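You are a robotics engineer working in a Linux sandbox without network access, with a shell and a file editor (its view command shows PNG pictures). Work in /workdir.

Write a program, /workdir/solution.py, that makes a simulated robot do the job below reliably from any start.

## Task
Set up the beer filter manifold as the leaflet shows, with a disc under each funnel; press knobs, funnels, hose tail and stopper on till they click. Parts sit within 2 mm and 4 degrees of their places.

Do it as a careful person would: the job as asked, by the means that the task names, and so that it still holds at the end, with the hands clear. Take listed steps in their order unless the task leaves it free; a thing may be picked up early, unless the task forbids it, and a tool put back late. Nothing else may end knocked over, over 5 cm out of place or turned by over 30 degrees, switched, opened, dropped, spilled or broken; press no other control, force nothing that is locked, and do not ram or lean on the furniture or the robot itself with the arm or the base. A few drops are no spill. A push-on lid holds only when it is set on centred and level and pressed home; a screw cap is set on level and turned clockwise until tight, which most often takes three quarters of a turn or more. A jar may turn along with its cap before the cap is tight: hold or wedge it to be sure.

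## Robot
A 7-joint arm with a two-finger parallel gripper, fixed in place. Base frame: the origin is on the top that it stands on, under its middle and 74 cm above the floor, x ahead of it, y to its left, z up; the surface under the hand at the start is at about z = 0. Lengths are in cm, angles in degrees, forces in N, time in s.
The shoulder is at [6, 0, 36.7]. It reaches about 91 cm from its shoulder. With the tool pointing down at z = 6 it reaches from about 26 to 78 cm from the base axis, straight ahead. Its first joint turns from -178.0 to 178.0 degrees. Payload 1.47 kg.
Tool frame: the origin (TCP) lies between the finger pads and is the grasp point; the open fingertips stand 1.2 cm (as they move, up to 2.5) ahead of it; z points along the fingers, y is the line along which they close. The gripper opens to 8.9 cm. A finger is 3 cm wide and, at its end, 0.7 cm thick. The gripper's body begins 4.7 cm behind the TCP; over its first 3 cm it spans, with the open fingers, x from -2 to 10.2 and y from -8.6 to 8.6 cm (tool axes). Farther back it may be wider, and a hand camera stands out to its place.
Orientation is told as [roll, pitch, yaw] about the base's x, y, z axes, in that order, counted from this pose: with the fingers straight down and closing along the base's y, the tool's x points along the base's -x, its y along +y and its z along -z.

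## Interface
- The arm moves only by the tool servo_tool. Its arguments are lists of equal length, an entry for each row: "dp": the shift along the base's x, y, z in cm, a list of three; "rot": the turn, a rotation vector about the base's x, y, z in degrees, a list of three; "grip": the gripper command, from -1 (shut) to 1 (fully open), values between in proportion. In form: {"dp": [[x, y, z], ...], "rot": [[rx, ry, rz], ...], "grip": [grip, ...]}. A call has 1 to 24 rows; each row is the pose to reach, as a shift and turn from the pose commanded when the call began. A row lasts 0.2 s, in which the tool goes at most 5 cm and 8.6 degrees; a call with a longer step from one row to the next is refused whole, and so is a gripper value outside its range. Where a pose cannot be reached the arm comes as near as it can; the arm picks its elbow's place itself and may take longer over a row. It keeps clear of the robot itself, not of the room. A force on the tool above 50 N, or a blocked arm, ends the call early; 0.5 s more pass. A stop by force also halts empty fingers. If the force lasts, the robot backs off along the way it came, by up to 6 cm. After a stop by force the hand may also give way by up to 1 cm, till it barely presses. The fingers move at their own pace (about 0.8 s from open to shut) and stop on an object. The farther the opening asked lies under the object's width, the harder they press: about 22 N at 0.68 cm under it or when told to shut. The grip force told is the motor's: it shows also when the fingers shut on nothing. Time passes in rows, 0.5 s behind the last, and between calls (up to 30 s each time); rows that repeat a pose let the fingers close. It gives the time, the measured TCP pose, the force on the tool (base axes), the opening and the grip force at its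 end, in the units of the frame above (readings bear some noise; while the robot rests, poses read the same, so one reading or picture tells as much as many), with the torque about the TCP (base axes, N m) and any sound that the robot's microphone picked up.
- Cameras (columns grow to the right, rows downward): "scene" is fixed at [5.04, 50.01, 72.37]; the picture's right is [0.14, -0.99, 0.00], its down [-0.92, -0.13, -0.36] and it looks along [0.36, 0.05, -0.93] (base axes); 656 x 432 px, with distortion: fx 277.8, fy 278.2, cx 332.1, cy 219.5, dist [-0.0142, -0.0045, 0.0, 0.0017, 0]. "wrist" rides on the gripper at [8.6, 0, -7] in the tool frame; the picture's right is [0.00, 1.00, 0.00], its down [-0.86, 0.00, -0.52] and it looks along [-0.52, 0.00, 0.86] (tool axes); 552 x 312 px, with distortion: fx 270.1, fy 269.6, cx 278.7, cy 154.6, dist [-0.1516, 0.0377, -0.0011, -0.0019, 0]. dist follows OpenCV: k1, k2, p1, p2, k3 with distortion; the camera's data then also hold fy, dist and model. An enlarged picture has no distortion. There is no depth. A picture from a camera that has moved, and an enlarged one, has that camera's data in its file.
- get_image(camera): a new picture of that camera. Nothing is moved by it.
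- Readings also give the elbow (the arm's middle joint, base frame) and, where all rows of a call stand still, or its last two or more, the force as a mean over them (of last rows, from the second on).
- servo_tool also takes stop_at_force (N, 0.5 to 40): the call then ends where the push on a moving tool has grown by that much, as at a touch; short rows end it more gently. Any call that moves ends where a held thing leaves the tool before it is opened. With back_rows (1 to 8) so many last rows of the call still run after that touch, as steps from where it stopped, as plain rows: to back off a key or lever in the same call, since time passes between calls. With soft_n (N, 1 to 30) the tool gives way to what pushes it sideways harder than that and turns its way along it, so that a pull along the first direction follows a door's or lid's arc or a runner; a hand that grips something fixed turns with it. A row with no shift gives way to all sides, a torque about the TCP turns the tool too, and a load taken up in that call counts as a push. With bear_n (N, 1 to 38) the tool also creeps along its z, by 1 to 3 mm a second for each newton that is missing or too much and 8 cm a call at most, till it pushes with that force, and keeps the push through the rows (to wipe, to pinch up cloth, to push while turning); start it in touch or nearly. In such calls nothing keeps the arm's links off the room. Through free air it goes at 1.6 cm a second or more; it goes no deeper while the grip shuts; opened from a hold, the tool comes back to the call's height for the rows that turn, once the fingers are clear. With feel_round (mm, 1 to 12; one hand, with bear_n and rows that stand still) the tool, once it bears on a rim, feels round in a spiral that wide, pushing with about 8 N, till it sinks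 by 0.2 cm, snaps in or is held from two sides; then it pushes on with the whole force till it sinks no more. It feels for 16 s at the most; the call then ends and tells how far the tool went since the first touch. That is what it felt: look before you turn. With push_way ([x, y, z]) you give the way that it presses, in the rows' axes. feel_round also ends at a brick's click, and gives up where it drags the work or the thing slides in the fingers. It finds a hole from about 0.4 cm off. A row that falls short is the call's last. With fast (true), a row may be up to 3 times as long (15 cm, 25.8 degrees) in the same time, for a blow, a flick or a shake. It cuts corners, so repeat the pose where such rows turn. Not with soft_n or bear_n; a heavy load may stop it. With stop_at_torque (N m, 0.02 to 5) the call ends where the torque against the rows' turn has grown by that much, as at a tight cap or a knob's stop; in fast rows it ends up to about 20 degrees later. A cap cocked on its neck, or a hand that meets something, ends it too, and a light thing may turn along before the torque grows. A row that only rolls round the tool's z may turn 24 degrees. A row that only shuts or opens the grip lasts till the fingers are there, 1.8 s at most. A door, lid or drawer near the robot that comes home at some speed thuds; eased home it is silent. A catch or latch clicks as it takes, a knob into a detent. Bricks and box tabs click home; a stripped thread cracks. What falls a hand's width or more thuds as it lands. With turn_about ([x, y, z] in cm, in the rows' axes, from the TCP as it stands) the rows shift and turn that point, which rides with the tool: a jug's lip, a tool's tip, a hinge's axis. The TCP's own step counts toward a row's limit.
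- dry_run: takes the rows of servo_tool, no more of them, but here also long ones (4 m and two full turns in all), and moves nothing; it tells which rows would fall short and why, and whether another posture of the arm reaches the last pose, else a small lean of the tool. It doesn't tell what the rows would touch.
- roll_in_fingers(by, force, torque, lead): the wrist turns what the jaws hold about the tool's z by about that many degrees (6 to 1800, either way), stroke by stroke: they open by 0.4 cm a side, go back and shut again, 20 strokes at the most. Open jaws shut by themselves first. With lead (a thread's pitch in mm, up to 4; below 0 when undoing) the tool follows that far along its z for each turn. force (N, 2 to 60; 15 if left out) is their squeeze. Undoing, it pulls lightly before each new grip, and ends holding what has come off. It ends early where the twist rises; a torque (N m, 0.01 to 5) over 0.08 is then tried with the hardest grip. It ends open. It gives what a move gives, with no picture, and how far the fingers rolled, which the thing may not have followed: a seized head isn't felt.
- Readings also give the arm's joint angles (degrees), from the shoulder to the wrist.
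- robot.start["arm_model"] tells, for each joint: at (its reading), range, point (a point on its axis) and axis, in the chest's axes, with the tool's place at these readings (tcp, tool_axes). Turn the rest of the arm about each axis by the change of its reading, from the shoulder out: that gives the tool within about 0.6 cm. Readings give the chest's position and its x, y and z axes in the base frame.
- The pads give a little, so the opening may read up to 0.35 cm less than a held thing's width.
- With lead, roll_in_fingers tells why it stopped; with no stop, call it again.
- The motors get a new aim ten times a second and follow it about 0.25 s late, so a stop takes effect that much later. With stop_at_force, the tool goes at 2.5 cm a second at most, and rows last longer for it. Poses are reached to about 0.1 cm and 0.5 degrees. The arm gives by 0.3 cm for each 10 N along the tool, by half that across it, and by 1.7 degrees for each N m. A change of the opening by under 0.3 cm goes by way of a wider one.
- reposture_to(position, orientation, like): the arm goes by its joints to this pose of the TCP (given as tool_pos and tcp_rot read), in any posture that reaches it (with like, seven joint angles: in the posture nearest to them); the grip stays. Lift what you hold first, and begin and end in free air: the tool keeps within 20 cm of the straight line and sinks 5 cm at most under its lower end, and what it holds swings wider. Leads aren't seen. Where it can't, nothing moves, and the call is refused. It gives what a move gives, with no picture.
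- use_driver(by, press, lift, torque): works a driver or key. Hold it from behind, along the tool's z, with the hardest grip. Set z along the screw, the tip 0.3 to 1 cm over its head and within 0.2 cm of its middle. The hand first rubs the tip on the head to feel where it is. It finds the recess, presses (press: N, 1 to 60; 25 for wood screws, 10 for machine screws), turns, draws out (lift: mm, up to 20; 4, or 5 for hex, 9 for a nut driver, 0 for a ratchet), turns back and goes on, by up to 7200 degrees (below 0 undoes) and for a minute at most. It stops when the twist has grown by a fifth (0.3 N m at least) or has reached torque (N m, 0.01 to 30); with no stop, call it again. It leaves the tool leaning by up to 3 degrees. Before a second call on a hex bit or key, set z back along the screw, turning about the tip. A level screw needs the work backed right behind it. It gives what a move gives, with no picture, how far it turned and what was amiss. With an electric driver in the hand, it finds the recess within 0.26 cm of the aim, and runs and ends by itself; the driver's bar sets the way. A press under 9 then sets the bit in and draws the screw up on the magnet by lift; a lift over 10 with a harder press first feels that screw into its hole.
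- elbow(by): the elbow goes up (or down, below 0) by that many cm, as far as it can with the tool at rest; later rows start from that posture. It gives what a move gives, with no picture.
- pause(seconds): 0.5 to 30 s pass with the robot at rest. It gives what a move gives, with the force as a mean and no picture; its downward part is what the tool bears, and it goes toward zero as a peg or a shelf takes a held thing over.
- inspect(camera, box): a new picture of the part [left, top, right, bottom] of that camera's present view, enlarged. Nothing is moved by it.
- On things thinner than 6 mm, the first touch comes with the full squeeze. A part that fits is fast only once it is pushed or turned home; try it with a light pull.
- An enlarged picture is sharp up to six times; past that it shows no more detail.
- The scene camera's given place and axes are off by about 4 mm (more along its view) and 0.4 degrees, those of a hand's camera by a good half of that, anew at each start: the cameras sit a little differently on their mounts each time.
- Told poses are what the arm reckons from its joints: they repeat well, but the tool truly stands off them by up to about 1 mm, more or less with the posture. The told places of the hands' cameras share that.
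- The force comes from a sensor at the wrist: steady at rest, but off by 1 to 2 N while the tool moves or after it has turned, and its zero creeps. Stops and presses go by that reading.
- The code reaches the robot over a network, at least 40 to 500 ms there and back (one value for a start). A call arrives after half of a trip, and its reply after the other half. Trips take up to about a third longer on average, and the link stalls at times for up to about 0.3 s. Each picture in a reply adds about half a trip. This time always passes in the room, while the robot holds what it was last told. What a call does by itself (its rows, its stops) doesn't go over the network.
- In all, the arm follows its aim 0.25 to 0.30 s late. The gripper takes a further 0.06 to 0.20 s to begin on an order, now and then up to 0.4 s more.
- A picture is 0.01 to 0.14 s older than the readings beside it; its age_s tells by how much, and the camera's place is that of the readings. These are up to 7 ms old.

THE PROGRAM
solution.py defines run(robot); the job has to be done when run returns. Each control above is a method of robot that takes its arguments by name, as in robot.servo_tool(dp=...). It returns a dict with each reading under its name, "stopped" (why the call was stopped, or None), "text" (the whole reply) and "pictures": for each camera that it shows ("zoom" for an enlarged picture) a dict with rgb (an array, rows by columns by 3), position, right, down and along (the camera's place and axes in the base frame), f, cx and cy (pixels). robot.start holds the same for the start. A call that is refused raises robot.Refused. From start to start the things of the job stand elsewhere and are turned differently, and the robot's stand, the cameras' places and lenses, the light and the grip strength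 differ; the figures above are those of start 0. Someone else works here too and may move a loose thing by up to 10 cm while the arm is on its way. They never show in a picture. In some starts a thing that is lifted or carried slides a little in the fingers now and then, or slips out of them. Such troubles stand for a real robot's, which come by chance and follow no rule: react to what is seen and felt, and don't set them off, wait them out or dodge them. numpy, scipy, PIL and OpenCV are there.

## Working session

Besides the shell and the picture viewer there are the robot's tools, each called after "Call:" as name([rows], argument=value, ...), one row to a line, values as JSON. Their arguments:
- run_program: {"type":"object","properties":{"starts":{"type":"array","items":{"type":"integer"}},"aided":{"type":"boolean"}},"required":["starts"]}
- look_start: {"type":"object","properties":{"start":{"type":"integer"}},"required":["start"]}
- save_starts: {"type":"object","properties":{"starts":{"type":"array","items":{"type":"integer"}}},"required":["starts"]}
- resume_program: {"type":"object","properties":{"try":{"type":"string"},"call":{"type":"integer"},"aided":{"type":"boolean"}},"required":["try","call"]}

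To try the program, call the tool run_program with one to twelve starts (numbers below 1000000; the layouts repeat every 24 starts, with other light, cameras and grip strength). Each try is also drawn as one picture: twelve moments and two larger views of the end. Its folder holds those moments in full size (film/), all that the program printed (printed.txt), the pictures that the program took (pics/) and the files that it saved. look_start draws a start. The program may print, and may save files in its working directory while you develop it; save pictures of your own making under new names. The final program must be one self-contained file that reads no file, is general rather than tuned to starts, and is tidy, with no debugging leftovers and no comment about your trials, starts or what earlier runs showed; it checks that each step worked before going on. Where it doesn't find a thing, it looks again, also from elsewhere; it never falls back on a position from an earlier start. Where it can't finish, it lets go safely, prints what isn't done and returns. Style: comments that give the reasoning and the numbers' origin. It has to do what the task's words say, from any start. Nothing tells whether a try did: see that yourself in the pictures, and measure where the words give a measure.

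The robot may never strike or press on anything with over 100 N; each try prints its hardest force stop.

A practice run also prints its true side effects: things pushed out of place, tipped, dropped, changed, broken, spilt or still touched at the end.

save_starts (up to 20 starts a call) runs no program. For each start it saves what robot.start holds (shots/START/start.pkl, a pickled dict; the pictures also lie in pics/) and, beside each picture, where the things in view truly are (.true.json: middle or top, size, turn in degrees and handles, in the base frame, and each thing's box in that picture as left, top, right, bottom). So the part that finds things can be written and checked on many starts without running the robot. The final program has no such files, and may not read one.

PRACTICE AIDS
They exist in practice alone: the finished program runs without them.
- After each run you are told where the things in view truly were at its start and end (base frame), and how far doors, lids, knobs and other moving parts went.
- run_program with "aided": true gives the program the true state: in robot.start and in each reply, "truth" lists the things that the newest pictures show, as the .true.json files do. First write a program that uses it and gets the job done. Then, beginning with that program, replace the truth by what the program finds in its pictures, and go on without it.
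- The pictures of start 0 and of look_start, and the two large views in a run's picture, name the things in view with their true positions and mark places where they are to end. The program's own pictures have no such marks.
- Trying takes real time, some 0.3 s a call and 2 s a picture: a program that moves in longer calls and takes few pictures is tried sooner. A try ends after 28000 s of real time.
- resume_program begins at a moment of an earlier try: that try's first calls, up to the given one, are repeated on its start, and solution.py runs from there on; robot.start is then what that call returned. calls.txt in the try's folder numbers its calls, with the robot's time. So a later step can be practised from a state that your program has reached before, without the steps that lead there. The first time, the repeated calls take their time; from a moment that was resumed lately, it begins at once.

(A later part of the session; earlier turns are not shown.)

```bash
cd /workdir && cat src/d_see.py src/e_arm.py
```

```text
# Scores of true matches run from 0.55 to 0.95; look-alikes stay below 0.5.
SURE, LIKELY = 0.55, 0.38


class Thing:
    """A loose part as last seen, and how well the pictures bore it out (0 to 1)."""

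    def __init__(self, kind, pose, score):
        self.kind, self.pose, self.score = kind, pose, score
        self.middle, self.tilt = kind.middle(pose), angle(pose.axis, UP)

    def is_like(self, other, within):
        return np.linalg.norm(self.middle - other.middle) < within and angle(self.pose.axis, other.pose.axis) < 20

    def blocks(self, margin=0.3):
        return drums(self.pose, self.kind.bulk, margin)

    def stand(self):
        """The pedestal that a raised disc must be on."""
        return drums(self.pose, [(1.6, -self.pose.place[2], 0)], 0.1) if self.kind is DISC and self.pose.place[2] > 1 else []


def fit(views, pieces, pose, shifts, turns, reach, about=(0, 0, 0), screens=(), axes=np.eye(3)):
    """Move a rigid group of pieces from the pose till its outline lies on the views' edges.

    Shifts (cm) and turns (degrees) are how far it may be off along and round the axes;
    reach (cm) is how far edges are looked for. Returns the pose and the outline's agreement.
    """
    so_far, scale = np.zeros(6), max(view.scale(pose.apply(about)) for view in views)
    for pixels in (np.clip(reach * scale, 4, 40), np.clip(reach * scale / 3, 4, 12), 4):
        centre, group = pose.apply(about), [(shape, pose @ own) for shape, own in pieces]
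        outlines = [Outline(view, group, screens) for view in views]
        searches = [EdgeSearch(outline, np.round(pixels)) for outline in outlines if len(outline.points)]
        if not searches:
            return pose, 0.0
        rates = np.vstack([search.motion(centre, axes) for search in searches])
        change = settle(searches, rates, [*shifts, *turns], np.geomspace(pixels / 2, 1, 4), so_far)
        pose, so_far = pose.turned(axes @ change[3:], centre).shifted(axes @ change[:3]), so_far + change
    return pose, match(views, [(shape, pose @ own) for shape, own in pieces], screens)


def match(views, pieces, screens=()):
    """How well the views' edges follow the pieces' outline: near 1 for a perfect match, near 0 by chance."""
    outlines = [Outline(view, pieces, screens) for view in views]
    return sum(outline.support() for outline in outlines) / max(sum(outline.weights.sum() for outline in outlines), 10)


def colour_match(view, kind, pose):
    """1 if the part's colour fills its outline and ends there, down to 0 if it does neither."""
    view, circle = view.reduced(pose.place, 10), np.array([level(a) for a in range(0, 360, 15)])
    rings = np.array([view.pixels(pose.apply(r * circle + z * UP)) for r, z in kind.shape.section]).round().astype(np.int32)
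    inside = np.zeros(view.valid.shape, np.uint8)
    for pair in zip(rings, rings[1:]):
        cv2.fillConvexPoly(inside, cv2.convexHull(np.vstack(pair)), 1)
    outside = cv2.distanceTransform(1 - inside, cv2.DIST_L2, 3) / view.scale(pose.place)
    share, spill = (view.tint(kind.colour)[mask].sum() / max((view.valid[mask] > 0).sum(), 1)
                    for mask in (inside > 0, (outside > 0.3) & (outside < 0.9)))
    # Shadows and highlights, and the funnel's bore and collar, take up to two thirds of the outline.
    return min(1.0, share / 0.33) * (1.0 if kind.colour in ("steel", "black") else max(1 - 2 * spill, 0))


def scan(view, kind, pose, reach, screens=(), plane=np.eye(3)[:2]):
    """Slide the part in a plane, within reach of the pose, to where its outline agrees best."""
    outline = Outline(view, [(kind.shape, pose)], screens, spacing=3.0)
    if len(outline.points) < 20:
        return Thing(kind, pose, 0.0)
    total, middle = np.cumsum(outline.weights), kind.middle(pose)
    keep = np.searchsorted(total, np.linspace(0, total[-1], 70, endpoint=False))
    steps = np.arange(-reach, reach + 0.01, min(0.22, 2.2 / view.scale(middle)))
    shifts = np.dstack(np.meshgrid(steps, steps)).reshape(-1, 2) @ plane
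    moves = (view.pixels(middle + shifts) - view.pixels(middle)).astype(np.float32)
    field = sample(view.field, outline.pixels[keep].astype(np.float32) + moves[:, None])
    scores = field.reshape(len(shifts), -1) @ outline.doubled[keep].ravel() / len(keep)
    return Thing(kind, pose.shifted(shifts[scores.argmax()]), scores.max())


def guesses_near(view, kind, spot, toppled, screens=()):
    """How the part might rest within 2.8 cm of the spot: upright, or else in any other way."""
    view = view.reduced(spot, 10)
    if toppled:
        return [scan(view, kind, kind.resting(spot, tilt, heading), 2.8, screens)
                for tilt in kind.tilts[1:] for heading in range(0, 360, 360 if tilt == 180 else 15)]
    # One picture can't tell a part on the table from one that stands a little higher on the same line of sight.
    guess = scan(view, kind, kind.resting(spot, 0).shifted(UP * kind.rises[0]), 2.8, screens)
    sight = guess.middle - view.camera.place
    return [Thing(kind, guess.pose.shifted(sight * (rise - kind.rises[0]) / sight[2]), guess.score) for rise in kind.rises]


def refine(views, guess, reach=0.4, screens=()):
    """The guess, fitted to those of the views that show it and scored by outline and colour."""
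    kind = guess.kind
    views = [view for view in views if view.sees(guess.middle[None], screens)[0]]
    if not views:
        return Thing(kind, guess.pose, 0.0)
    lean = 1.0 if guess.tilt < 4 or guess.tilt > 176 else 12.0
    pose, score = fit(views, [(kind.shape, Pose())], guess.pose, [0.7] * 3, [lean] * 3, reach, kind.shape.middle, screens)
    return Thing(kind, pose, score * np.mean([colour_match(view, kind, pose) for view in views]))


def best_of(views, guesses, tries, screens=()):
    """The most promising guesses that differ from each other, refined; best first."""
    chosen = []
    for guess in sorted(guesses, key=lambda g: -g.score):
        if guess.score > 0.2 and len(chosen) < tries and not any(guess.is_like(other, 0.6) for other in chosen):
            chosen.append(guess)
    return sorted((refine(views, guess, screens=screens) for guess in chosen), key=lambda thing: -thing.score)


def calibrate(rig, views, pieces, pose):
    """Fit the camera's mounting and the manifold together, to views of it from several sides."""
    so_far = np.zeros(9)
    for reach in (16, 12, 8, 5, 4):
        outlines = [Outline(view, [(shape, pose @ own) for shape, own in pieces]) for view in views]
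        searches = [(outline.view.camera, EdgeSearch(outline, reach)) for outline in outlines if len(outline.points)]
        rates = np.vstack([np.c_[-search.motion(camera.place, camera.axes), search.motion(pose.place)[:, [0, 1, 5]]]
                           for camera, search in searches])
        change = settle([search for _, search in searches], rates, [0.3] * 6 + [1, 1, 2], np.geomspace(reach / 2, 1, 4), so_far)
        rig.error, so_far = rig.error @ Pose(change[:3], turn(change[3:6])), so_far + change
        pose = pose.turned(UP * change[8], pose.place).shifted([*change[6:8], 0])
    return pose


class Chart:
    """Pictures laid out as a map of the table, for things at a given height."""

    CELL = 0.4
    GRID = np.dstack(np.meshgrid(np.arange(-24, 90, CELL), np.arange(-90, 90, CELL), [0.0], indexing="ij"))

    def __init__(self, views):
        self.views = views

    def layer(self, image_of, z):
        total, count = np.zeros((2, *self.GRID.shape[:2]), np.float32)
        for view in self.views:
            pixels = view.pixels(self.GRID + UP * z)
            shown = sample(view.valid, pixels) > 200
            total += sample(image_of(view), pixels) * shown
            count += shown
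        return total / np.maximum(count, 0.5)

    def colour(self, name, z, blur=0.4):
        return cv2.GaussianBlur(self.layer(lambda view: view.tint(name), z), (0, 0), blur / self.CELL)

    def best_pose(self, marks, headings):
        """The level pose that best lays marks (a layer, points, a weight) on their layers, and its score."""
        rows, columns = self.GRID.shape[:2]
        marks = [(np.pad(layer * weight / len(points), 100), points) for layer, points, weight in marks]
        best = (-9.0, None)
        for heading in headings:
            axes, total = turn([0, 0, heading]), np.zeros((rows, columns), np.float32)
            for layer, points in marks:
                for i, j in np.round(np.array(points) @ axes[:2, :2].T / self.CELL).astype(int) + 100:
                    total += layer[i:i + rows, j:j + columns]
            if total.max() > best[0]:
                best = total.max(), Pose(self.GRID.reshape(-1, 3)[total.argmax()], axes)
        return best[1], best[0]

    def covered(self, blocks, z, room=0.0):
        mask = np.zeros(self.GRID.shape[:2], bool)
        for block in blocks:
            span = np.linalg.norm(block.half) + block.margin + room
            part = tuple(slice(*np.maximum((block.pose.place[i] + [-span, span] - self.GRID[0, 0, i]) / self.CELL, 0).astype(int))
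                         for i in (0, 1))
            mask[part] |= block.distance(self.GRID[part] + UP * z) < room
        return mask


def grid(xs, ys):
    return list(itertools.product(xs, ys))


def find_leaflet(chart):
    """The leaflet's frame: on the table at the middle of its lower edge, with x toward its back."""
    marks = [(chart.colour("cream", 0, 0.8), grid([-1], range(-18, 19, 6)), -1.0)]
    for up in (1, 12, 24):
        layer, x = chart.colour("cream", up * np.sin(LEAFLET_SLOPE), 0.8), up * np.cos(LEAFLET_SLOPE)
        marks += [(layer, grid([x], np.linspace(-20.2, 20.2, 7)), 1.0), (layer, grid([x], [-22, 22]), -0.3)]
    pose, score = chart.best_pose(marks, np.arange(-45, 45, 1.5))
    return pose if score > 1.2 else None


def find_manifold(chart):
    """A first guess from its two blue end plates and its red port."""
    blue = chart.colour("blue", 4.5)
    marks = [(blue, grid([-18.1, 18.1], range(-4, 5, 2)), 1.0), (blue, grid([-20.5, 20.5], [-3, 0, 3]), -0.5),
             (chart.colour("red", 6.2, 0.6), [(15.5, 0)], 0.7)]
    return chart.best_pose(marks, np.arange(0, 360, 2.0))[0]


def find_racks(chart, known):
    """Blocks for the two white racks, as far as they show."""
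    blocks = []
    for half, top in RACKS:
        layer, along = chart.colour("pale", top) * ~chart.covered(known + blocks, top - 1), np.linspace(0.6 - half, half - 0.6, 8)
        marks = [(layer, grid(along, [-1.4, 1.4]), 1.0), (layer, grid(along[::2], [-2.6, 2.6]), -0.5),
                 (layer, grid([-half - 0.7, half + 0.7], [-1, 1]), -0.3)]
        pose, score = chart.best_pose(marks, np.arange(0, 180, 2.0))
        if score > 0.35:
            blocks += [box(pose, (-half, -1.95, 0), (half, 1.95, top), 0.25), box(pose, (-half, -3.2, 0), (half, 3.2, 0.5), 0.1)]
    return blocks


def curved_edges(view):
    """The density of edges, less those that run in one direction, over about a head's width."""
    blur, strength = 1.5 * view.f / view.camera.place[2], np.linalg.norm(view.field, axis=2)
    clear = strength > 0.6
    return cv2.GaussianBlur(strength * clear, (0, 0), blur) - np.linalg.norm(cv2.GaussianBlur(view.field * clear[..., None], (0, 0), blur), axis=2)


def find_parts(chart, kind, count, known, near=None, doubted=()):
    """Up to that many parts of the kind that are clear of the known blocks, anywhere or near a point.

    Doubted things are those that a closer look did not bear out; their like ranks lower.
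    """
    z = kind.shape.middle[2] + np.mean(kind.rises) / 2
    if kind is HEAD:
        # Steel is as grey as the table, so only its curved edges give it away. Carpet has them all over.
        edges = chart.layer(curved_edges, z + 1)
        carpet = cv2.dilate(cv2.erode(edges, np.ones((19, 19), np.uint8)), np.ones((29, 29), np.uint8))
        signs = (edges > 0.1) & (carpet < 0.3)
    else:
        signs = chart.colour(kind.colour, z) > 0.4
    signs &= (np.linalg.norm(chart.GRID - SHOULDER, axis=2) < 84) & ~chart.covered(known, min(z, 2.0), 0.8 if kind is HEAD else 0)
    if near is not None:
        signs &= np.linalg.norm(chart.GRID[..., :2] - near[:2], axis=2) < 16
    screens = [(block, block.pose) for block in known if block.opaque]
    found, things = [], []
    for toppled in (False, True):
        guesses, taken = [], known + [block for thing in found if thing.score > SURE for block in thing.blocks(0)]
        for spot in np.unique(np.round(chart.GRID[signs & ~chart.covered(taken[len(known):], z, 2)] / 4), axis=0) * 4:
            views = [view for view in chart.views if view.sees((spot + UP * z)[None], screens)[0]]
            for view in sorted(views, key=lambda view: -view.margin(spot + UP * z))[:2 - toppled]:
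                guesses += guesses_near(view, kind, spot, toppled, screens)
        guesses = [guess for guess in guesses if guess.score > 0.2 and is_free(guess, taken)]
        for thing in best_of(chart.views, guesses, (10 + 4 * count) * (1 + 2 * toppled), screens):
            things.append(Thing(kind, thing.pose, thing.score * 0.75 ** sum(thing.is_like(other, 1.2) for other in doubted)))
        found = []
        for thing in sorted(things, key=lambda thing: -thing.score):
            if thing.score > LIKELY and len(found) < count and is_free(thing, known + [b for f in found for b in f.blocks(0)]):
                found.append(thing)
        if len(found) == count and found[-1].score > SURE:
            break
    return found


def is_free(thing, blocks):
    """Does the part rest on or near the table, without its body cutting deeply into any of the blocks?"""
    balls = placed(thing.kind.balls(1.0), [thing.pose])
    margins = np.array([block.margin for block in blocks])
    top = thing.pose.apply(UP * thing.kind.grips[0][2])
    return (-1 < thing.kind.lowest(thing.pose) and (clearances(balls, blocks)[0] + margins > -0.6).all()
            and all(block.distance(top) > -block.margin for block in blocks)
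            and all(apart(block.pose.place, thing.middle) > 1.5 for block in blocks if block.is_round))
class Setback(Exception):
    """A step did not work; the job may go on from a fresh look."""


class Dropped(Setback):
    """The held part has left the fingers."""


DOWN = np.diag([-1.0, 1.0, -1.0])  # the tool's axes at roll, pitch and yaw 0
WIDEST = 8.88


def hand(place, heading, lean=0.0):
    """A tool pose with the camera toward the heading and the fingers leaning that way from straight down."""
    return Pose(place, turn([0, 0, heading - 180]) @ DOWN @ turn([0, lean, 0]))


def fingertip(gap):
    """How far the fingertips stand ahead of the TCP: they swing on links 5.5 cm long."""
    return np.sqrt(5.5 ** 2 - (gap / 2 - 0.85) ** 2) - 3.0


def hand_balls(gap):
    """Balls (x, y, z, radius) in the tool frame that enclose the hand at this opening."""
    tip, y = fingertip(gap), gap / 2
    finger = ([(x, y + 0.35, tip - 0.33, 0.35) for x in (-1.3, -0.65, 0, 0.65, 1.3)]
              + [(x, y + 0.7, tip - back, 0.7) for x in (-1, 0, 1) for back in (1.35, 2.4, 3.5)]
              + [(0, y + out, tip - back, 1.6) for out, back in ((1.5, 4.9), (2.6, 6.0), (3.7, 7.2), (3.2, 8.6))])
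    half = finger + [(0, 1, -6.9, 2.3), (0, 3.2, -7, 2.4), (0, 2.5, -10, 3.5), (0, 2, -14, 4.1)]
    middle = ([(9.3, 0, -8.2, 2.6), (6, 0, -11, 1.6), (-4, 0, -9.2, 2.4), (-4, 0, -11.5, 2.4)]  # the camera, and the box on the back
              + [(0, 0, z, 5.2) for z in (-18, -22, -26)])
    return np.array(half + [(x, -side, z, r) for x, side, z, r in half] + middle)


def finger_screens(tool, gap):
    """The fingers as things that hide parts of a picture."""
    tip = fingertip(gap)
    fingers = [box(tool, (-1.7, low, tip - 7), (1.7, low + 1.8, tip + 0.1), 0) for low in (gap / 2 - 0.05, -gap / 2 - 1.75)]
    links = [box(tool, (-1.7, low, tip - 9), (1.7, low + 5, tip - 3.9), 0) for low in (gap / 2, -gap / 2 - 5)]
    return [(block, block.pose) for block in fingers + links]


class Kinematics:
    """The arm's joints as robot.start tells them."""

    def __init__(self, start):
        model, chest = start["arm_model"], np.array(start["chest position"])
        self.at, self.axes, self.points = np.array(model["at"]), unit(model["axis"]), np.array(model["point"]) + chest
        self.tool = Pose(np.array(model["tcp"]) + chest, Rotation.from_matrix(np.array(model["tool_axes"]).T).as_matrix())
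        # A few degrees are kept from each stop; below 30 the elbow is all but straight.
        self.limits = np.array(model["range"]) + [5.0, -5.0]
        self.limits[3] = 30, self.limits[3, 1] + 2

    def forward(self, joints):
        """For rows of joint angles: the tool's places and axes, and the joints' points and axes."""
        axes, shift, points, ways = np.tile(np.eye(3), (len(joints), 1, 1)), np.zeros((len(joints), 3)), [], []
        for j, (way, point) in enumerate(zip(self.axes, self.points)):
            points.append(axes @ point + shift)
            ways.append(axes @ way)
            axes = axes @ turn(np.outer(joints[:, j] - self.at[j], way))
            shift = points[-1] - axes @ point
        return axes @ self.tool.place + shift, axes @ self.tool.axes, np.stack(points, 1), np.stack(ways, 1)

    def poses(self, joints):
        return [Pose(*both) for both in zip(*self.forward(joints)[:2])]

    def solve(self, poses, seeds=None):
        """Joint angles for each pose, with the elbow up or else near the seeds, and whether they reach it."""
        places, axes = np.array([p.place for p in poses]), np.array([p.axes for p in poses])
        if seeds is None:
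            wrists = places - 24 * axes[:, :, 2] - SHOULDER
            base = bearing(wrists.T)
            heading = np.array([bearing(turn(swing(a[:, 2], -UP)) @ a[:, 0]) for a in axes])
            seeds = np.outer(np.ones(len(poses)), [0, 10, 0, 120, 0, 50, 0])
            seeds[:, 0], seeds[:, 6] = base, wrap(base - heading)
        joints = np.array(np.broadcast_to(seeds, (len(poses), 7)), float)
        rest = joints.copy()
        for step in range(45):
            now, now_axes, points, ways = self.forward(joints)
            # A radian of turn counts like 20 cm, about the hand's length.
            error = np.c_[places - now, 20 * np.radians(turn_vector(axes @ now_axes.transpose(0, 2, 1)))]
            rates = np.concatenate([np.cross(ways, now[:, None] - points), 20 * ways], 2)
            inverse = rates @ np.linalg.inv(rates.transpose(0, 2, 1) @ rates + (9 if step < 15 else 0.5) * np.eye(6))
            wish = np.clip(joints, *(self.limits + [6, -6]).T) - joints
            wish[:, 2] += 0.5 * (rest - joints)[:, 2]
            wish = np.radians(wish) * (step < 35)
            change = wish + np.einsum("nji,ni->nj", inverse, error - np.einsum("nji,nj->ni", rates, wish))
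            change = np.degrees(change) / np.maximum(np.abs(change).max(1, keepdims=True) / 0.3, 1)
            joints = np.clip(joints + change, *self.limits.T)
        return joints, np.linalg.norm(error, axis=1) < 0.1

    def link_balls(self, joints):
        """Balls along the forearm, from the elbow to the wrist."""
        points = self.forward(joints)[2]
        centres = np.stack([points[:, 3] + (points[:, 5] - points[:, 3]) * t for t in np.linspace(0, 1, 6)], 1)
        return np.concatenate([centres, np.full(centres.shape[:2] + (1,), 7.5)], 2)


def between(a, b, step):
    """Poses from a to b, both included, at most that many cm and 6 degrees apart."""
    shift, spin = b.place - a.place, turn_vector(b.axes @ a.axes.T)
    count = int(max(np.linalg.norm(shift) / step, np.linalg.norm(spin) / 6)) + 1
    return [Pose(a.place + shift * t, turn(spin * t) @ a.axes) for t in np.linspace(0, 1, count + 1)]


class Arm:
    """The robot's controls, with the pose last commanded, the latest readings and the sounds heard."""

    def __init__(self, robot):
        self.robot, self.kinematics, self.rig, self.sounds = robot, Kinematics(robot.start), Rig(), []
        self.grip, self.load = 1.0, None
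        self.note(robot.start)
        self.aim, self.lens = self.tool, robot.start["pictures"]["wrist"]
        self.mount = self.tool.inverse() @ View(self.lens, self.rig).told

    def note(self, reading):
        if "tool_pos" in reading:
            self.tool = Pose(reading["tool_pos"], Rotation.from_euler("xyz", reading["tcp_rot"], degrees=True).as_matrix() @ DOWN)
            self.joints, self.force = np.array(reading["joint angles"]), np.array(reading["contact_force"])
            self.gap = reading["finger_gap"]
        self.sounds += re.findall(r"snap|click|pop", " ".join(re.findall(r"heard:.*", reading["text"])))
        return reading

    def run(self, control, aim, **arguments):
        """Make a call that should end with the tool commanded to the aim; True if it ran to its end."""
        try:
            stopped = self.note(getattr(self.robot, control)(**arguments))["stopped"]
        except self.robot.Refused as refusal:
            raise Setback(f"a move was refused: {refusal}") from refusal
        self.aim = self.tool if stopped or aim is None else aim
        if self.load and self.gap < self.load.width - 0.7:
            self.load = None
            raise Dropped("it slipped out of the fingers")
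        return not stopped

    def rows(self, poses, **options):
        for first in range(0, len(poses), 24):
            batch = poses[first:first + 24]
            if not self.run("servo_tool", batch[-1], **self.offsets(batch), **options):
                return False
        return True

    def offsets(self, poses):
        return dict(dp=[(p.place - self.aim.place).tolist() for p in poses], grip=[self.grip] * len(poses),
                    rot=[turn_vector(p.axes @ self.aim.axes.T).tolist() for p in poses])

    def line(self, goal, step=2.0, **options):
        """Go straight to the goal, by that many cm a row; True if nothing stopped the tool."""
        return self.rows(between(self.aim, goal, step)[1:], **options)

    def shift(self, by, step=2.0, **options):
        return self.line(self.aim.shifted(by), step, **options)

    def trim(self, goal, within=0.04):
        """Work off what the motors leave between the told pose and a goal close by."""
        for _ in range(3):
            miss, twist = goal.place - self.tool.place, turn_vector(goal.axes @ self.tool.axes.T)
            if np.linalg.norm(miss) < within and np.linalg.norm(twist) < 0.5:
                break
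            self.line(self.aim.turned(twist, self.aim.place).shifted(miss), 0.5)

    def can_reach(self, goal):
        poses = between(self.aim, goal, 4)[1:]
        return "fall short" not in self.note(self.robot.dry_run(**self.offsets(poses)))["text"]

    def open_to(self, gap):
        self.grip = float(np.clip(2 * gap / WIDEST - 1, -1, 1))
        self.rows([self.aim])

    def by_joints(self, joints, pose):
        turned = Rotation.from_matrix(pose.axes @ DOWN).as_euler("xyz", degrees=True)
        return self.run("reposture_to", pose, position=pose.place.tolist(), orientation=turned.tolist(), like=joints.tolist())

    def camera(self, tool=None):
        return (tool or self.tool) @ self.mount @ self.rig.error

    def enlarged(self, corners):
        picture = self.note(self.robot.inspect(camera="wrist", box=[int(c) for c in corners]))["pictures"]["zoom"]
        return View(picture, self.rig, finger_screens(self.tool, self.gap))

    def close_view(self, points, room):
        """An enlarged picture of the points, with that much room (cm) round each."""
        lens, size = self.lens, np.array(self.lens["rgb"].shape[1::-1])
        around = (np.reshape(points, (-1, 1, 3)) + room * np.vstack([np.eye(3), -np.eye(3)])).reshape(-1, 3)
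        seen = self.camera().local(around)
        seen = np.c_[np.clip(seen[:, :2] / np.maximum(seen[:, 2:], 1), -1.3, 1.3), np.ones(len(seen))]
        matrix = np.array([[lens["f"], 0, lens["cx"]], [0, lens["fy"], lens["cy"]], [0, 0, 1]])
        pixels = cv2.projectPoints(seen, np.zeros(3), np.zeros(3), matrix, np.array(lens["dist"], float))[0][:, 0]
        # The picture keeps the camera's proportions, and is sharp up to six times.
        half = size / 2 * np.clip((np.ptp(pixels, axis=0) / size).max(), 1 / 5, 1)
        middle = np.clip((pixels.min(0) + pixels.max(0)) / 2, half, size - half)
        return self.enlarged([*(middle - half), *(middle + half)])
```

```bash
cd /workdir && cat src/f_plan.py dev/off.py dev/t1.py dev/t6.py dev/t7.py; cat dev/o1.txt dev/o2.txt
```

```text
TABLE = box(Pose(), (-200, -200, -10), (200, 200, 0), 0)
ROOM = 1.3  # how much wider than a part the fingers open for it
LEANS = (0, 12, -12, 25, -25, 40, -40, 55, -55, 70, -70, 90, -90)


class Grasp:
    """A way to hold a part: the tool's pose in the part's frame, the width between the pads, and its worth."""

    def __init__(self, kind, tool, width, worth):
        self.kind, self.tool, self.width, self.worth = kind, tool, width, worth

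    def hand(self):
        return np.vstack([hand_balls(self.width), hand_balls(self.width + ROOM)])

    def balls(self):
        """The held part, in the tool's frame."""
        return placed(self.kind.balls(), [self.tool.inverse()])[0]


def upright_frame(pose):
    """The same place and axis, turned about that axis so that its y is level."""
    return Pose(pose.place, turn(UP * bearing(pose.axis)) @ turn([0, angle(pose.axis, UP), 0]))


def grasps(kind, ends):
    """For each lean of the fingers against the part's axis, the firmest grasp that fits at both ends of the trip.

    An end is the part's pose there, the blocks that are there whichever way the hand is turned, and the gap to keep.
    """
    found = []
    for (rank, (width, low, high)), lean in itertools.product(enumerate(kind.grips), LEANS):
        axes, tip = hand((0, 0, 0), 0, lean).axes, fingertip(width)
        # Where on the pad (3 cm wide) the middle of the gripped stretch comes: x, and the depth from the tip.
        spots = np.array(grid(np.arange(-1.2, 1.3, 0.3) if lean else [0], np.arange(-0.5, 1.6, 0.07)))
        stretch = spots[:, None] + np.outer(np.linspace(low - high, high - low, 21) / 2, axes[2, [0, 2]] * [1, -1])
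        depths = np.minimum(1.5 - np.abs(stretch[..., 0]), stretch[..., 1])
        firmness = np.clip(depths / 0.5, 0, 1).mean(1) * (high - low)
        tools = [Pose(UP * (low + high) / 2 - axes @ [x, 0, tip - depth], axes) for x, depth in spots]
        balls = Grasp(kind, None, width, 0).hand()
        spare = clearances(placed(hand_balls(width + 0.4), tools), drums(Pose(), kind.bulk, 0)).min(1) + 0.2
        for pose, blocks, gap in ends:
            spare = np.minimum(spare, np.max([clearances(placed(balls, [frame @ tool for tool in tools]), blocks).min(1) - gap
                                              for frame in (upright_frame(pose) @ Pose(axes=turn(UP * a)) for a in (0, 180))], axis=0))
        worth = np.sqrt(firmness) + 0.3 * np.minimum(spare, 0.3) - 0.03 * np.abs(spots[:, 0])
        worth[(spare < 0) | (firmness < min(0.25, (high - low) / 5))] = -np.inf
        if np.isfinite(worth.max()):
            found.append(Grasp(kind, tools[worth.argmax()], width, worth.max() - 0.5 * rank))
    return found


def backed(tool, distance):
    """The tool drawn back from a grasp, between its own way and straight up, with the part between the fingers' planes."""
    return tool.shifted(distance * unit(UP - tool.axes[:, 1] * tool.axes[2, 1] - tool.axis))


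class Stance:
    """Where the tool is when it takes or leaves a part, the joints to arrive with above it, and its worth."""

    def __init__(self, tool, joints, worth):
        self.tool, self.joints, self.worth = tool, joints, worth


class Planner:
    """Chooses poses and ways that the arm reaches and that keep clear of the blocks."""

    def __init__(self, arm):
        self.arm, self.kinematics, self.failed = arm, arm.kinematics, []

    def best(self, ways, balls, blocks, least, merits=0.0):
        """Of the ways (each a list of tool poses, ending where the arm arrives), the stance with most room."""
        if not ways:
            return None
        gaps = clearances(placed(balls, [pose for way in ways for pose in way]), blocks).min(1).reshape(len(ways), -1).min(1)
        worth = 0.5 * np.minimum(gaps, 1) + 0.08 * np.minimum(gaps, 4) + merits
        worth -= [sum(np.linalg.norm(way[0].place - tool.place) < 2 and np.trace(way[0].axes.T @ tool.axes) > 2.8
                      for tool in self.failed) for way in ways]
        chosen = np.flatnonzero(gaps > least)
        if not len(chosen):
            return None
        joints, reached = self.kinematics.solve([ways[i][-1] for i in chosen])
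        deepest, also = self.kinematics.solve([ways[i][0] for i in chosen], joints)
        forearm = clearances(self.kinematics.link_balls(deepest), [b for b in blocks if b not in ROBOT_STAND] + [TABLE]).min(1)
        stops = np.min([np.minimum(q - self.kinematics.limits[:, 0], self.kinematics.limits[:, 1] - q) for q in (joints, deepest)], (0, 2))
        worth = worth[chosen] + 0.02 * np.minimum(stops, 15) - np.abs(joints - self.arm.joints).sum(1) / 2500 - np.abs(joints[:, 2]) / 300
        worth[~reached | ~also | (forearm < 0.5) | (np.abs(deepest - joints).max(1) > 40)] = -np.inf
        i = worth.argmax()
        return Stance(ways[chosen[i]][0], joints[i], worth[i]) if np.isfinite(worth[i]) else None

    def stance(self, pose, grasp, blocks, taking):
        """The best turn of the hand round the part's axis, to take the part from that pose or to bring it there."""
        tools = [upright_frame(pose) @ Pose(axes=turn(UP * a)) @ grasp.tool for a in range(0, 360, 10)]
        tools = [tool for tool in tools if tool.axis[2] < 0.05 and abs(tool.axes[2, 1]) < 0.36]
        rises = [[tool.shifted(UP * up) for up in (0, 1.5, 3.5, 6)] for tool in tools]
        ways = [way + [backed(way[0], far) for far in (2, 4.5, 7)] for way in rises]
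        ways = [way + [backed(way[0], LOOK_BACK) if taking else way[0].shifted(UP * (grasp.kind.entry + HOVER))] for way in ways]
        merits = np.array([-0.5 * (angle(tool.axis, -UP) / 60) ** 1.5 - 1.5 * abs(tool.axes[2, 1]) for tool in tools])
        return self.best(ways, grasp.hand(), blocks + [Block(TABLE.pose, TABLE.half, -1.0)], 0.0, merits)

    def trip(self, thing, goal, seat_blocks, short, blocks):
        """The best grasp, with its stances at both ends, to bring the part to the goal or that much short of it."""
        goal, best = goal.shifted(UP * short), None
        options = grasps(thing.kind, [(thing.pose, [TABLE], 0.2), (goal, seat_blocks + [TABLE], 0.1)])
        for grasp in options:
            pick = self.stance(thing.pose, grasp, blocks + seat_blocks, True)
            place = pick and self.stance(goal, grasp, blocks, False)
            if place and (best is None or grasp.worth + pick.worth + place.worth > best[0]):
                best = grasp.worth + pick.worth + place.worth, grasp, pick, place
                # Straight down with a finger's width of room at both ends can't be bettered by much.
                if grasp is options[0] and thing.tilt < 5 and min(pick.worth, place.worth) > 0.7:
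                    break
        return best

    def viewpoint(self, point, distance, heading, blocks, leans=(18, 5, 30)):
        """A stance from which the point shows above the fingers, with the camera as near the heading as may be."""
        ways, merits = [], []
        for swerve, lean, far in itertools.product(range(-180, 180, 20), leans, (distance, distance + 8)):
            tool = hand((0, 0, 0), heading + swerve, lean)
            camera = self.arm.camera(tool)
            sight = far * camera.axes @ unit([0, -0.2, 1])
            hidden = any(block.distance(point - np.outer(np.linspace(0.3, 1, 15), sight)).min() < 1 for block in blocks if block.opaque)
            ways.append([tool.shifted(point - sight - camera.place)])
            merits.append(-abs(swerve) / 100 - abs(lean - leans[0]) / 100 - (far - distance) / 30 - 3 * hidden)
        return self.best(ways, self.swept(), blocks + [TABLE], 3.0, np.array(merits))

    def swept(self):
        balls = hand_balls(max(self.arm.gap, 0))
        return np.vstack([balls, self.arm.load.balls()]) if self.arm.load else balls

    def room_along(self, corners, blocks):
        """The room at each step of a way that runs straight, in joint angles, from corner to corner."""
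        joints = np.vstack([np.linspace(a, b, int((np.abs(b - a) / JOINT_STEPS).max()) + 2) for a, b in zip(corners, corners[1:])])
        poses = self.kinematics.poses(joints)
        room = clearances(placed(self.swept(), poses), blocks + [TABLE]).min(1)
        forearm = clearances(self.kinematics.link_balls(joints), [b for b in blocks if b not in ROBOT_STAND] + [TABLE]).min(1)
        places = np.array([pose.place for pose in poses])
        # Close to either end there is only as much room as the end itself has.
        wanted = np.min([np.full(len(room), 3.0)] + [
            room[end] - 0.3 + 0.25 * np.linalg.norm(places - places[end], axis=1) for end in (0, -1)], axis=0)
        return min((room - wanted).min(), (forearm - min(1, forearm[0], forearm[-1]) + 0.3).min())

    def way(self, goal, joints, blocks):
        """Joint angles of the corners of the lowest clear way from here to the goal."""
        start, best = self.arm.joints, (-np.inf, None)
        for height in (0, 13, 18, 24, 31, 38, 45):
            for inward in (False, True):
                ends = [Pose([*end.place[:2], max(end.place[2], height)], end.axes) for end in (self.arm.tool, goal)]
                if inward:
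                    radii = [apart(end.place, SHOULDER) for end in ends]
                    ends = [end.shifted(level(bearing(end.place - SHOULDER)) * (np.clip(r, 36, 46) - r)) for end, r in zip(ends, radii)]
                tops, reached = self.kinematics.solve(ends, np.array([start, joints]))
                corners = [start, *[top for top, end in zip(tops, (start, joints)) if np.abs(top - end).max() > 1], joints]
                spare = self.room_along(corners, blocks) if reached.all() else -np.inf
                if spare >= 0:
                    return corners
                best = max(best, (spare, corners), key=lambda pair: pair[0])
        if best[0] < -1.5:
            raise Setback("there is no clear way")
        return best[1]

    def travel(self, goal, joints, blocks):
        corners = self.way(goal, joints, blocks)
        for a, b in zip(corners, corners[1:]):
            # In short pieces, so that the arm's own way between them keeps to the one that was checked.
            for step in np.linspace(a, b, int((np.abs(b - a) / JOINT_STEPS).max() / 22) + 2)[1:]:
                last = b is joints and np.allclose(step, b)
                if not self.arm.by_joints(step, goal if last else self.kinematics.poses(step[None])[0]):
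                    raise Setback("the arm was stopped on its way")


JOINT_STEPS = np.array([2, 2, 2, 2, 4, 4, 6.0])  # degrees by which each joint moves the hand some 2 cm
LOOK_BACK = 10.0  # from this far behind a grasp, the part shows in the middle of the picture
HOVER = 3.0  # the height over a seat's rim from which it is measured
"""offline helpers: exec the src files and load survey views"""
import sys,glob,json,os,time
sys.path.insert(0,'/workdir/dev'); from ld import load
for _f in sorted(glob.glob('/workdir/src/[a-d]*.py')): exec(compile(open(_f).read(),_f,'exec'))
def rundir(s): return '/workdir/runs/010_start0' if s==0 else f'/workdir/runs/011_start{s}'
def pics(s): return [load(f) for f in sorted(glob.glob(rundir(s)+'/pics/*_zoom.png'))]
def truth(s):
    T={}
    for f in glob.glob(f'/workdir/shots/{s}/pics/*true.json'):
        for t in json.load(open(f))['things']: T[(t['name'],tuple(t['centre']))]=t
    return list(T.values())
def draw(view,pts,col=(0,255,0),im=None,k=2,gain=1.3):
    if im is None: im=np.ascontiguousarray(cv2.resize(np.clip(view.rgb[...,::-1]*gain,0,255).astype(np.uint8),None,fx=k,fy=k,interpolation=cv2.INTER_CUBIC))
    for u in view.pixels(pts): cv2.circle(im,(int((u[0]+.5)*k*16-8),int((u[1]+.5)*k*16-8)),10,col,-1,cv2.LINE_AA,4)
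    return im
def getviews(s):
    rig=Rig(); V=[View(p,rig) for p in pics(s)]
    ring=np.array([SHOULDER+r*level(a) for r in range(22,50,2) for a in range(-90,91,2)])
    c=np.vstack([sample(v.rgb,v.pixels(ring[v.shows(ring)])) for v in V])
    rig.cast=np.median(c/c.mean(1,keepdims=True),0).astype(np.float32)
    return rig,V
def patch(v,X,pieces,half=4,size=250):
    u=v.pixels(np.array(X)[None])[0]; r=half*v.scale(X); k=size/2/r
    M=np.array([[k,0,size/2-u[0]*k],[0,k,size/2-u[1]*k]])
    im=np.clip(cv2.warpAffine(v.picture['rgb'][...,::-1],M,(size,size),flags=cv2.INTER_CUBIC)*1.5,0,255).astype(np.uint8)
    if pieces:
        for p in Outline(v,pieces).pixels: cv2.circle(im,tuple(((p*k+M[:,2])*16).astype(int).tolist()),14,(0,255,0),-1,cv2.LINE_AA,4)
    return im
def grid_sheet(ims,cols,out='/workdir/dev/s.png'):
    ims=ims+[ims[0]*0]*(-len(ims)%cols)
    cv2.imwrite(out,np.vstack([np.hstack(ims[i:i+cols]) for i in range(0,len(ims),cols)]))
exec(open('/workdir/dev/off.py').read())
def getviews(s):
    rig=Rig(); V=[View(p,rig) for p in pics(s)]
    ring=np.array([SHOULDER+r*level(a) for r in range(22,50,2) for a in range(-90,91,2)])
    c=np.vstack([sample(v.rgb,v.pixels(ring[v.shows(ring)])) for v in V])
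    rig.cast=np.median(c/c.mean(1,keepdims=True),0).astype(np.float32)
    return rig,V
_b=best_of
ALL=[]
def best_of(*a,**k):
    r=_b(*a,**k); ALL.extend(r); return r
if __name__=='__main__':
  ims=[]
  for s in map(int,sys.argv[1:]):
    t0=time.time(); rig,V=getviews(s); ch=Chart(V); T=truth(s)
    L=find_leaflet(ch); M=find_manifold(ch); st=manifold_stations()
    pieces=[p for x in st for p in x.pieces(Pose())]
    M2,sc=fit(V,pieces,M,[1,1,.3],[.2,.2,2],0.8); M2.place[2]=0; M2=calibrate(rig,V,pieces,M2); sc=match(V,[(a,M2@b) for a,b in pieces])
    tm=[t for t in T if t['name']=='filter manifold'][0]
    known=ROBOT_STAND+leaflet_blocks(L)+manifold_frame_blocks(M2)+[b for x in st for b in x.blocks(M2)]
    R=find_racks(ch,known)
    print(s,'leaf',L.place[:2].round(1),round(bearing(L.axes[:,0]),1),'man',(M.place-M2.place)[:2].round(1),(M2.place-tm['centre'])[:2].round(2),round(wrap(bearing(M2.axes[:,0])-tm['yaw']),1),round(sc,2),'racks',[(b.pose.place[:2].round(1).tolist(),round(bearing(b.pose.axes[:,0]))) for b in R[::2]],round(time.time()-t0,1))
    known+=R
    for kind,n in ((FUNNEL,3),(LID,3),(DISC,3),(KNOB,3),(TAIL,1),(HEAD,3),(STOPPER,1)):
        ALL.clear(); t0=time.time(); F=find_parts(ch,kind,n,known)
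        def err(f):
            d=[np.linalg.norm(f.middle-t['centre']) for t in T if t['name'].endswith(kind.name)]
            return '%.1f'%min(d) if d and min(d)<2 else str(f.middle.round(0))
        print(' |',kind.name[-4:],' '.join('%.2f%s%s'%(f.score,'' if err(f)[0]=='0' or kind in(TAIL,STOPPER) else err(f),'t%d'%f.tilt if f.tilt>5 else '') for f in F),'(%.2f)'%max([0]+[a.score for a in ALL if all(apart(a.middle,f.middle)>3 for f in F) and is_free(a,known)]),'%.0fs'%(time.time()-t0),end='')
        for f in F[:n]:
            known+=f.blocks()+f.stand()
    print(flush=True)
exec(open('/workdir/dev/off.py').read())
for _f in ('e_arm','f_plan'): exec(compile(open(f'/workdir/src/{_f}.py').read(),_f,'exec'))
import pickle
class R: pass
for s in map(int,sys.argv[1:]):
    r=R(); r.start=pickle.load(open(f'shots/{s}/start.pkl','rb')); A=Arm(r); P=Planner(A)
    cf=f'dev/w{s}.pkl'
    if not os.path.exists(cf):
        rig,V=getviews(s); ch=Chart(V); L=find_leaflet(ch); M=find_manifold(ch); st=manifold_stations()
        pieces=[p for x in st for p in x.pieces(Pose())]
        M,sc=fit(V,pieces,M,[1,1,.01],[.01,.01,2],0.8); M=calibrate(rig,V,pieces,M)
        known=ROBOT_STAND+leaflet_blocks(L)+manifold_frame_blocks(M)+[b for x in st for b in x.blocks(M)]
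        Rk=find_racks(ch,known); known+=Rk; TH=[]
        for kind,n in ((FUNNEL,3),(LID,3),(DISC,3),(KNOB,3),(TAIL,1),(HEAD,3),(STOPPER,1)):
            for f in find_parts(ch,kind,n,known): known+=f.blocks()+f.stand(); TH.append((KINDS.index(kind),f.pose))
        pickle.dump((L,M,Rk,TH),open(cf,'wb'))
    L,M,Rk,TH=pickle.load(open(cf,'rb')); st=manifold_stations()
    TH=[Thing(KINDS[k],p,1) for k,p in TH]; fixed=ROBOT_STAND+leaflet_blocks(L)+Rk+[b for t in TH for b in t.stand()]
    out=[]
    for kind in KINDS:
        for th in sorted([t for t in TH if t.kind is kind],key=lambda t:-t.tilt):
            x=[x for x in st if x.wants() is kind][0]; t0=time.time()
            blocks=fixed+manifold_frame_blocks(M)+[b for y in st if y is not x for b in y.blocks(M)]+[b for t in TH if t is not th for b in t.blocks()]
            tr=P.trip(th,x.seat(M),x.blocks(M),0.3 if kind is DISC else 0,blocks)
            if tr:
                w,g,pk,pl=tr; tip=g.tool.apply([0,0,fingertip(g.width)])
                out.append('%s t%d a%d tip(%.1f,%.2f) w%.1f/%.1f/%.1f %.0fs'%(kind.name[-4:],th.tilt,angle(g.tool.axis,-UP)*np.sign(g.tool.axis[0]),tip[0],tip[2],g.worth,pk.worth,pl.worth,time.time()-t0))
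            else: out.append('%s t%d NONE %s'%(kind.name,th.tilt,th.middle.round(0)))
            TH.remove(th); x.filled+=1
    print(s,' | '.join(o for i,o in enumerate(out) if s==0 or ' a0 ' not in o or 'w0.' in o.split('/',1)[1][:0] or float(o.split('/')[1])<.6),flush=True)
exec(open('/workdir/dev/off.py').read())
for _f in ('e_arm','f_plan'): exec(compile(open(f'/workdir/src/{_f}.py').read(),_f,'exec'))
import pickle
class R: pass
for s,kind in ((6,TAIL),(7,TAIL),(3,HEAD),(4,HEAD)):
    r=R(); r.start=pickle.load(open(f'shots/{s}/start.pkl','rb')); A=Arm(r); P=Planner(A)
    L,M,Rk,TH=pickle.load(open(f'dev/w{s}.pkl','rb')); st=manifold_stations()
    TH=[Thing(KINDS[k],p,1) for k,p in TH]; fixed=ROBOT_STAND+leaflet_blocks(L)+Rk+[b for t in TH for b in t.stand()]
    for x in st[:3]: x.filled=1
    th=[t for t in TH if t.kind is kind and t.tilt>20][0]; x=[x for x in st if x.wants() is kind][0]
    print(s,th.pose.place.round(2),th.pose.axis.round(2),round(kind.lowest(th.pose),2))
    blocks=fixed+manifold_frame_blocks(M)+[b for y in st if y is not x for b in y.blocks(M)]+[b for t in TH if t is not th for b in t.blocks()]
    for short in (0,0.6):
      goal=x.seat(M).shifted(UP*short)
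      for g in grasps(kind,[(th.pose,[TABLE],0.2),(goal,x.blocks(M)+[TABLE],0.1)]):
        pk=P.stance(th.pose,g,blocks,True); pl=P.stance(goal,g,blocks,False); tip=g.tool.apply([0,0,fingertip(g.width)])
        print('  ',short,'a%d tip(%.1f,%.2f) w%.2f'%(angle(g.tool.axis,-UP)*np.sign(g.tool.axis[0]),tip[0],tip[2],g.worth),*[k and (round(k.worth,2),k.joints.round().astype(int).tolist()) for k in (pk,pl)])
      if kind is HEAD: break
0 knob t0 a0 tip(0.0,0.12) w1.2/0.8/0.6 3s | knob t0 a25 tip(1.0,0.83) w1.1/0.7/0.6 3s | knob t0 a12 tip(1.0,0.46) w1.2/0.8/0.7 3s | tail t0 a0 tip(0.0,1.55) w1.0/0.9/0.5 4s | pper t0 a25 tip(0.2,1.75) w1.1/0.6/0.5 4s | head t0 a-12 tip(-0.2,3.47) w1.2/0.5/0.8 3s | head t0 a0 tip(0.0,3.45) w1.2/1.0/1.0 1s | head t0 a0 tip(0.0,3.45) w1.2/1.1/0.9 1s | disc t0 a12 tip(1.2,0.49) w0.3/0.4/0.9 2s | disc t0 a-12 tip(-1.2,0.49) w0.3/0.2/1.0 2s | disc t0 a-12 tip(-1.2,0.49) w0.3/0.3/1.0 2s | nnel t0 a0 tip(0.0,4.27) w1.5/1.1/0.9 1s | nnel t0 a0 tip(0.0,4.27) w1.5/1.1/1.0 1s | nnel t0 a0 tip(0.0,4.27) w1.5/1.1/1.0 1s | lid t0 a0 tip(0.0,0.88) w1.2/0.9/0.9 2s | lid t0 a0 tip(0.0,0.88) w1.2/0.9/1.1 2s | lid t0 a0 tip(0.0,0.88) w1.2/0.9/1.1 2s
1 knob t0 a-12 tip(-1.0,0.53) w1.1/0.2/0.6 3s | knob t0 a-25 tip(-1.1,0.64) w1.2/0.6/0.5 4s | knob t0 a-12 tip(-1.0,0.39) w1.2/0.8/0.4 4s | tail t0 a25 tip(0.4,1.86) w0.9/0.8/0.6 4s | head t0 a12 tip(0.2,3.47) w1.2/0.3/0.9 4s | disc t0 a0 tip(0.0,0.24) w0.4/0.5/1.1 1s | disc t0 a12 tip(1.2,0.49) w0.3/0.5/1.0 2s | disc t0 a0 tip(0.0,0.24) w0.4/0.5/0.8 2s | lid t0 a-12 tip(-1.1,1.16) w1.2/0.6/1.0 7s
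2 knob t0 a-12 tip(-1.1,0.26) w1.2/0.8/0.3 2s | tail t0 a-25 tip(-0.4,1.86) w0.9/0.6/0.6 3s | pper t0 a25 tip(0.2,1.75) w1.1/0.7/0.7 3s | head t0 a-12 tip(-0.2,3.47) w1.2/0.3/0.8 3s | disc t0 a0 tip(0.0,0.24) w0.4/0.5/1.0 1s | disc t0 a0 tip(0.0,0.24) w0.4/0.5/1.0 1s | disc t0 a12 tip(1.2,0.49) w0.3/0.4/0.9 1s
3 knob t0 a-12 tip(-1.1,0.26) w1.2/0.8/0.4 3s | knob t0 a-25 tip(-1.1,0.77) w1.1/0.5/0.5 2s | knob t0 a-12 tip(-1.0,0.53) w1.1/-0.1/0.7 2s | tail t0 a25 tip(0.4,1.86) w0.9/0.8/0.7 2s | pper t0 a-25 tip(-0.2,1.75) w1.1/0.7/0.6 3s | head t75 a-40 tip(-0.7,3.83) w1.2/0.3/0.7 2s | head t0 a12 tip(0.2,3.47) w1.2/1.0/0.9 3s | disc t0 a0 tip(0.0,0.24) w0.4/0.5/0.9 1s | disc t0 a0 tip(0.0,0.24) w0.4/0.5/1.1 1s | disc t0 a0 tip(0.0,0.24) w0.4/0.5/1.1 1s
5 knob t0 a-12 tip(-1.1,0.33) w1.2/0.7/0.4 2s | knob t0 a-12 tip(-1.0,0.39) w1.2/0.8/0.4 2s | knob t0 a-12 tip(-1.0,0.39) w1.2/0.8/0.4 2s | pper t0 a12 tip(0.1,1.58) w1.1/0.7/0.4 3s | disc t0 a0 tip(0.0,0.24) w0.4/0.4/1.0 1s | disc t0 a0 tip(0.0,0.24) w0.4/0.5/0.9 1s | disc t0 a0 tip(0.0,0.24) w0.4/0.5/0.9 1s
6 knob t0 a12 tip(1.0,0.46) w1.2/0.8/0.5 2s | knob t0 a-25 tip(-1.1,0.77) w1.1/0.7/0.4 2s | knob t0 a-25 tip(-1.1,0.64) w1.2/0.6/0.3 2s | hose tail t87 NONE [ 32. -28.   1.] | head t0 a12 tip(0.2,3.47) w1.2/0.9/0.8 3s | head t0 a12 tip(0.2,3.47) w1.2/0.9/0.7 4s | disc t0 a0 tip(0.0,0.24) w0.4/0.4/0.9 2s | disc t0 a0 tip(0.0,0.24) w0.4/0.5/0.7 2s | disc t0 a0 tip(0.0,0.24) w0.4/0.5/0.7 1s
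4 knob t0 a-12 tip(-1.0,0.46) w1.2/0.8/0.4 4s | knob t0 a-25 tip(-1.1,0.64) w1.2/0.7/0.5 4s | tail t0 a25 tip(0.4,1.86) w0.9/0.8/0.6 4s | head t70 a40 tip(0.7,3.83) w1.2/0.4/0.6 3s | head t0 a12 tip(0.2,3.47) w1.2/1.0/0.8 4s | disc t0 a0 tip(0.0,0.24) w0.4/0.5/1.1 2s | disc t0 a0 tip(0.0,0.24) w0.4/0.5/0.9 2s | disc t0 a0 tip(0.0,0.24) w0.4/0.5/0.8 2s
7 knob t0 a-25 tip(-1.1,0.64) w1.2/0.6/0.3 2s | hose tail t89 NONE [ 53. -12.   1.] | head t0 a12 tip(0.2,3.47) w1.2/1.0/0.7 3s | disc t0 a0 tip(0.0,0.24) w0.4/0.5/1.0 1s | disc t0 a0 tip(0.0,0.24) w0.4/0.5/0.9 1s | disc t0 a12 tip(1.2,0.49) w0.3/0.4/0.7 1s | nnel t0 a12 tip(0.3,4.30) w1.5/0.9/1.0 2s | nnel t0 a12 tip(0.3,4.30) w1.5/1.0/0.8 3s | lid t0 a-12 tip(-1.1,1.16) w1.2/0.8/0.8 3s
8 disc t0 a0 tip(0.0,0.24) w0.4/0.5/1.1 1s | disc t0 a0 tip(0.0,0.24) w0.4/0.5/1.1 1s | disc t0 a0 tip(0.0,0.24) w0.4/0.5/1.1 1s | lid t0 a-12 tip(-1.1,1.16) w1.2/0.7/1.0 5s
9 knob t0 a12 tip(1.0,0.39) w1.2/0.7/0.5 2s | knob t0 a-25 tip(-1.1,0.77) w1.1/0.6/0.5 2s | tail t0 a-25 tip(-0.4,1.86) w0.9/0.8/0.5 3s | pper t0 a25 tip(0.2,1.75) w1.1/0.7/0.6 3s | head t0 a12 tip(0.2,3.47) w1.2/0.9/0.7 3s | disc t0 a0 tip(0.0,0.24) w0.4/0.4/1.0 1s | disc t0 a0 tip(0.0,0.24) w0.4/0.4/0.9 1s | disc t0 a0 tip(0.0,0.24) w0.4/0.4/0.8 1s
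10 knob t0 a-12 tip(-1.0,0.39) w1.2/0.7/0.5 2s | knob t0 a-12 tip(-1.0,0.53) w1.1/0.8/0.4 3s | knob t0 a-12 tip(-0.8,0.19) w1.2/0.8/0.3 3s | head t0 a-12 tip(-0.2,3.47) w1.2/0.3/0.9 2s | disc t0 a0 tip(0.0,0.24) w0.4/0.5/1.0 1s | disc t0 a0 tip(0.0,0.24) w0.4/0.5/0.9 1s | disc t0 a0 tip(0.0,0.24) w0.4/0.5/0.9 1s
11 knob t0 a-12 tip(-1.1,0.33) w1.2/0.7/0.4 3s | knob t0 a-25 tip(-1.1,0.64) w1.2/0.6/0.3 3s | tail t0 a25 tip(0.4,1.86) w0.9/0.7/0.4 3s | head t0 a12 tip(0.2,3.47) w1.2/0.9/0.7 3s | disc t0 a0 tip(0.0,0.24) w0.4/0.4/1.0 1s | disc t0 a0 tip(0.0,0.24) w0.4/0.5/0.9 1s | disc t0 a0 tip(0.0,0.24) w0.4/0.5/0.7 1s | lid t0 a-40 tip(-1.1,1.90) w1.2/-0.1/0.7 4s
```

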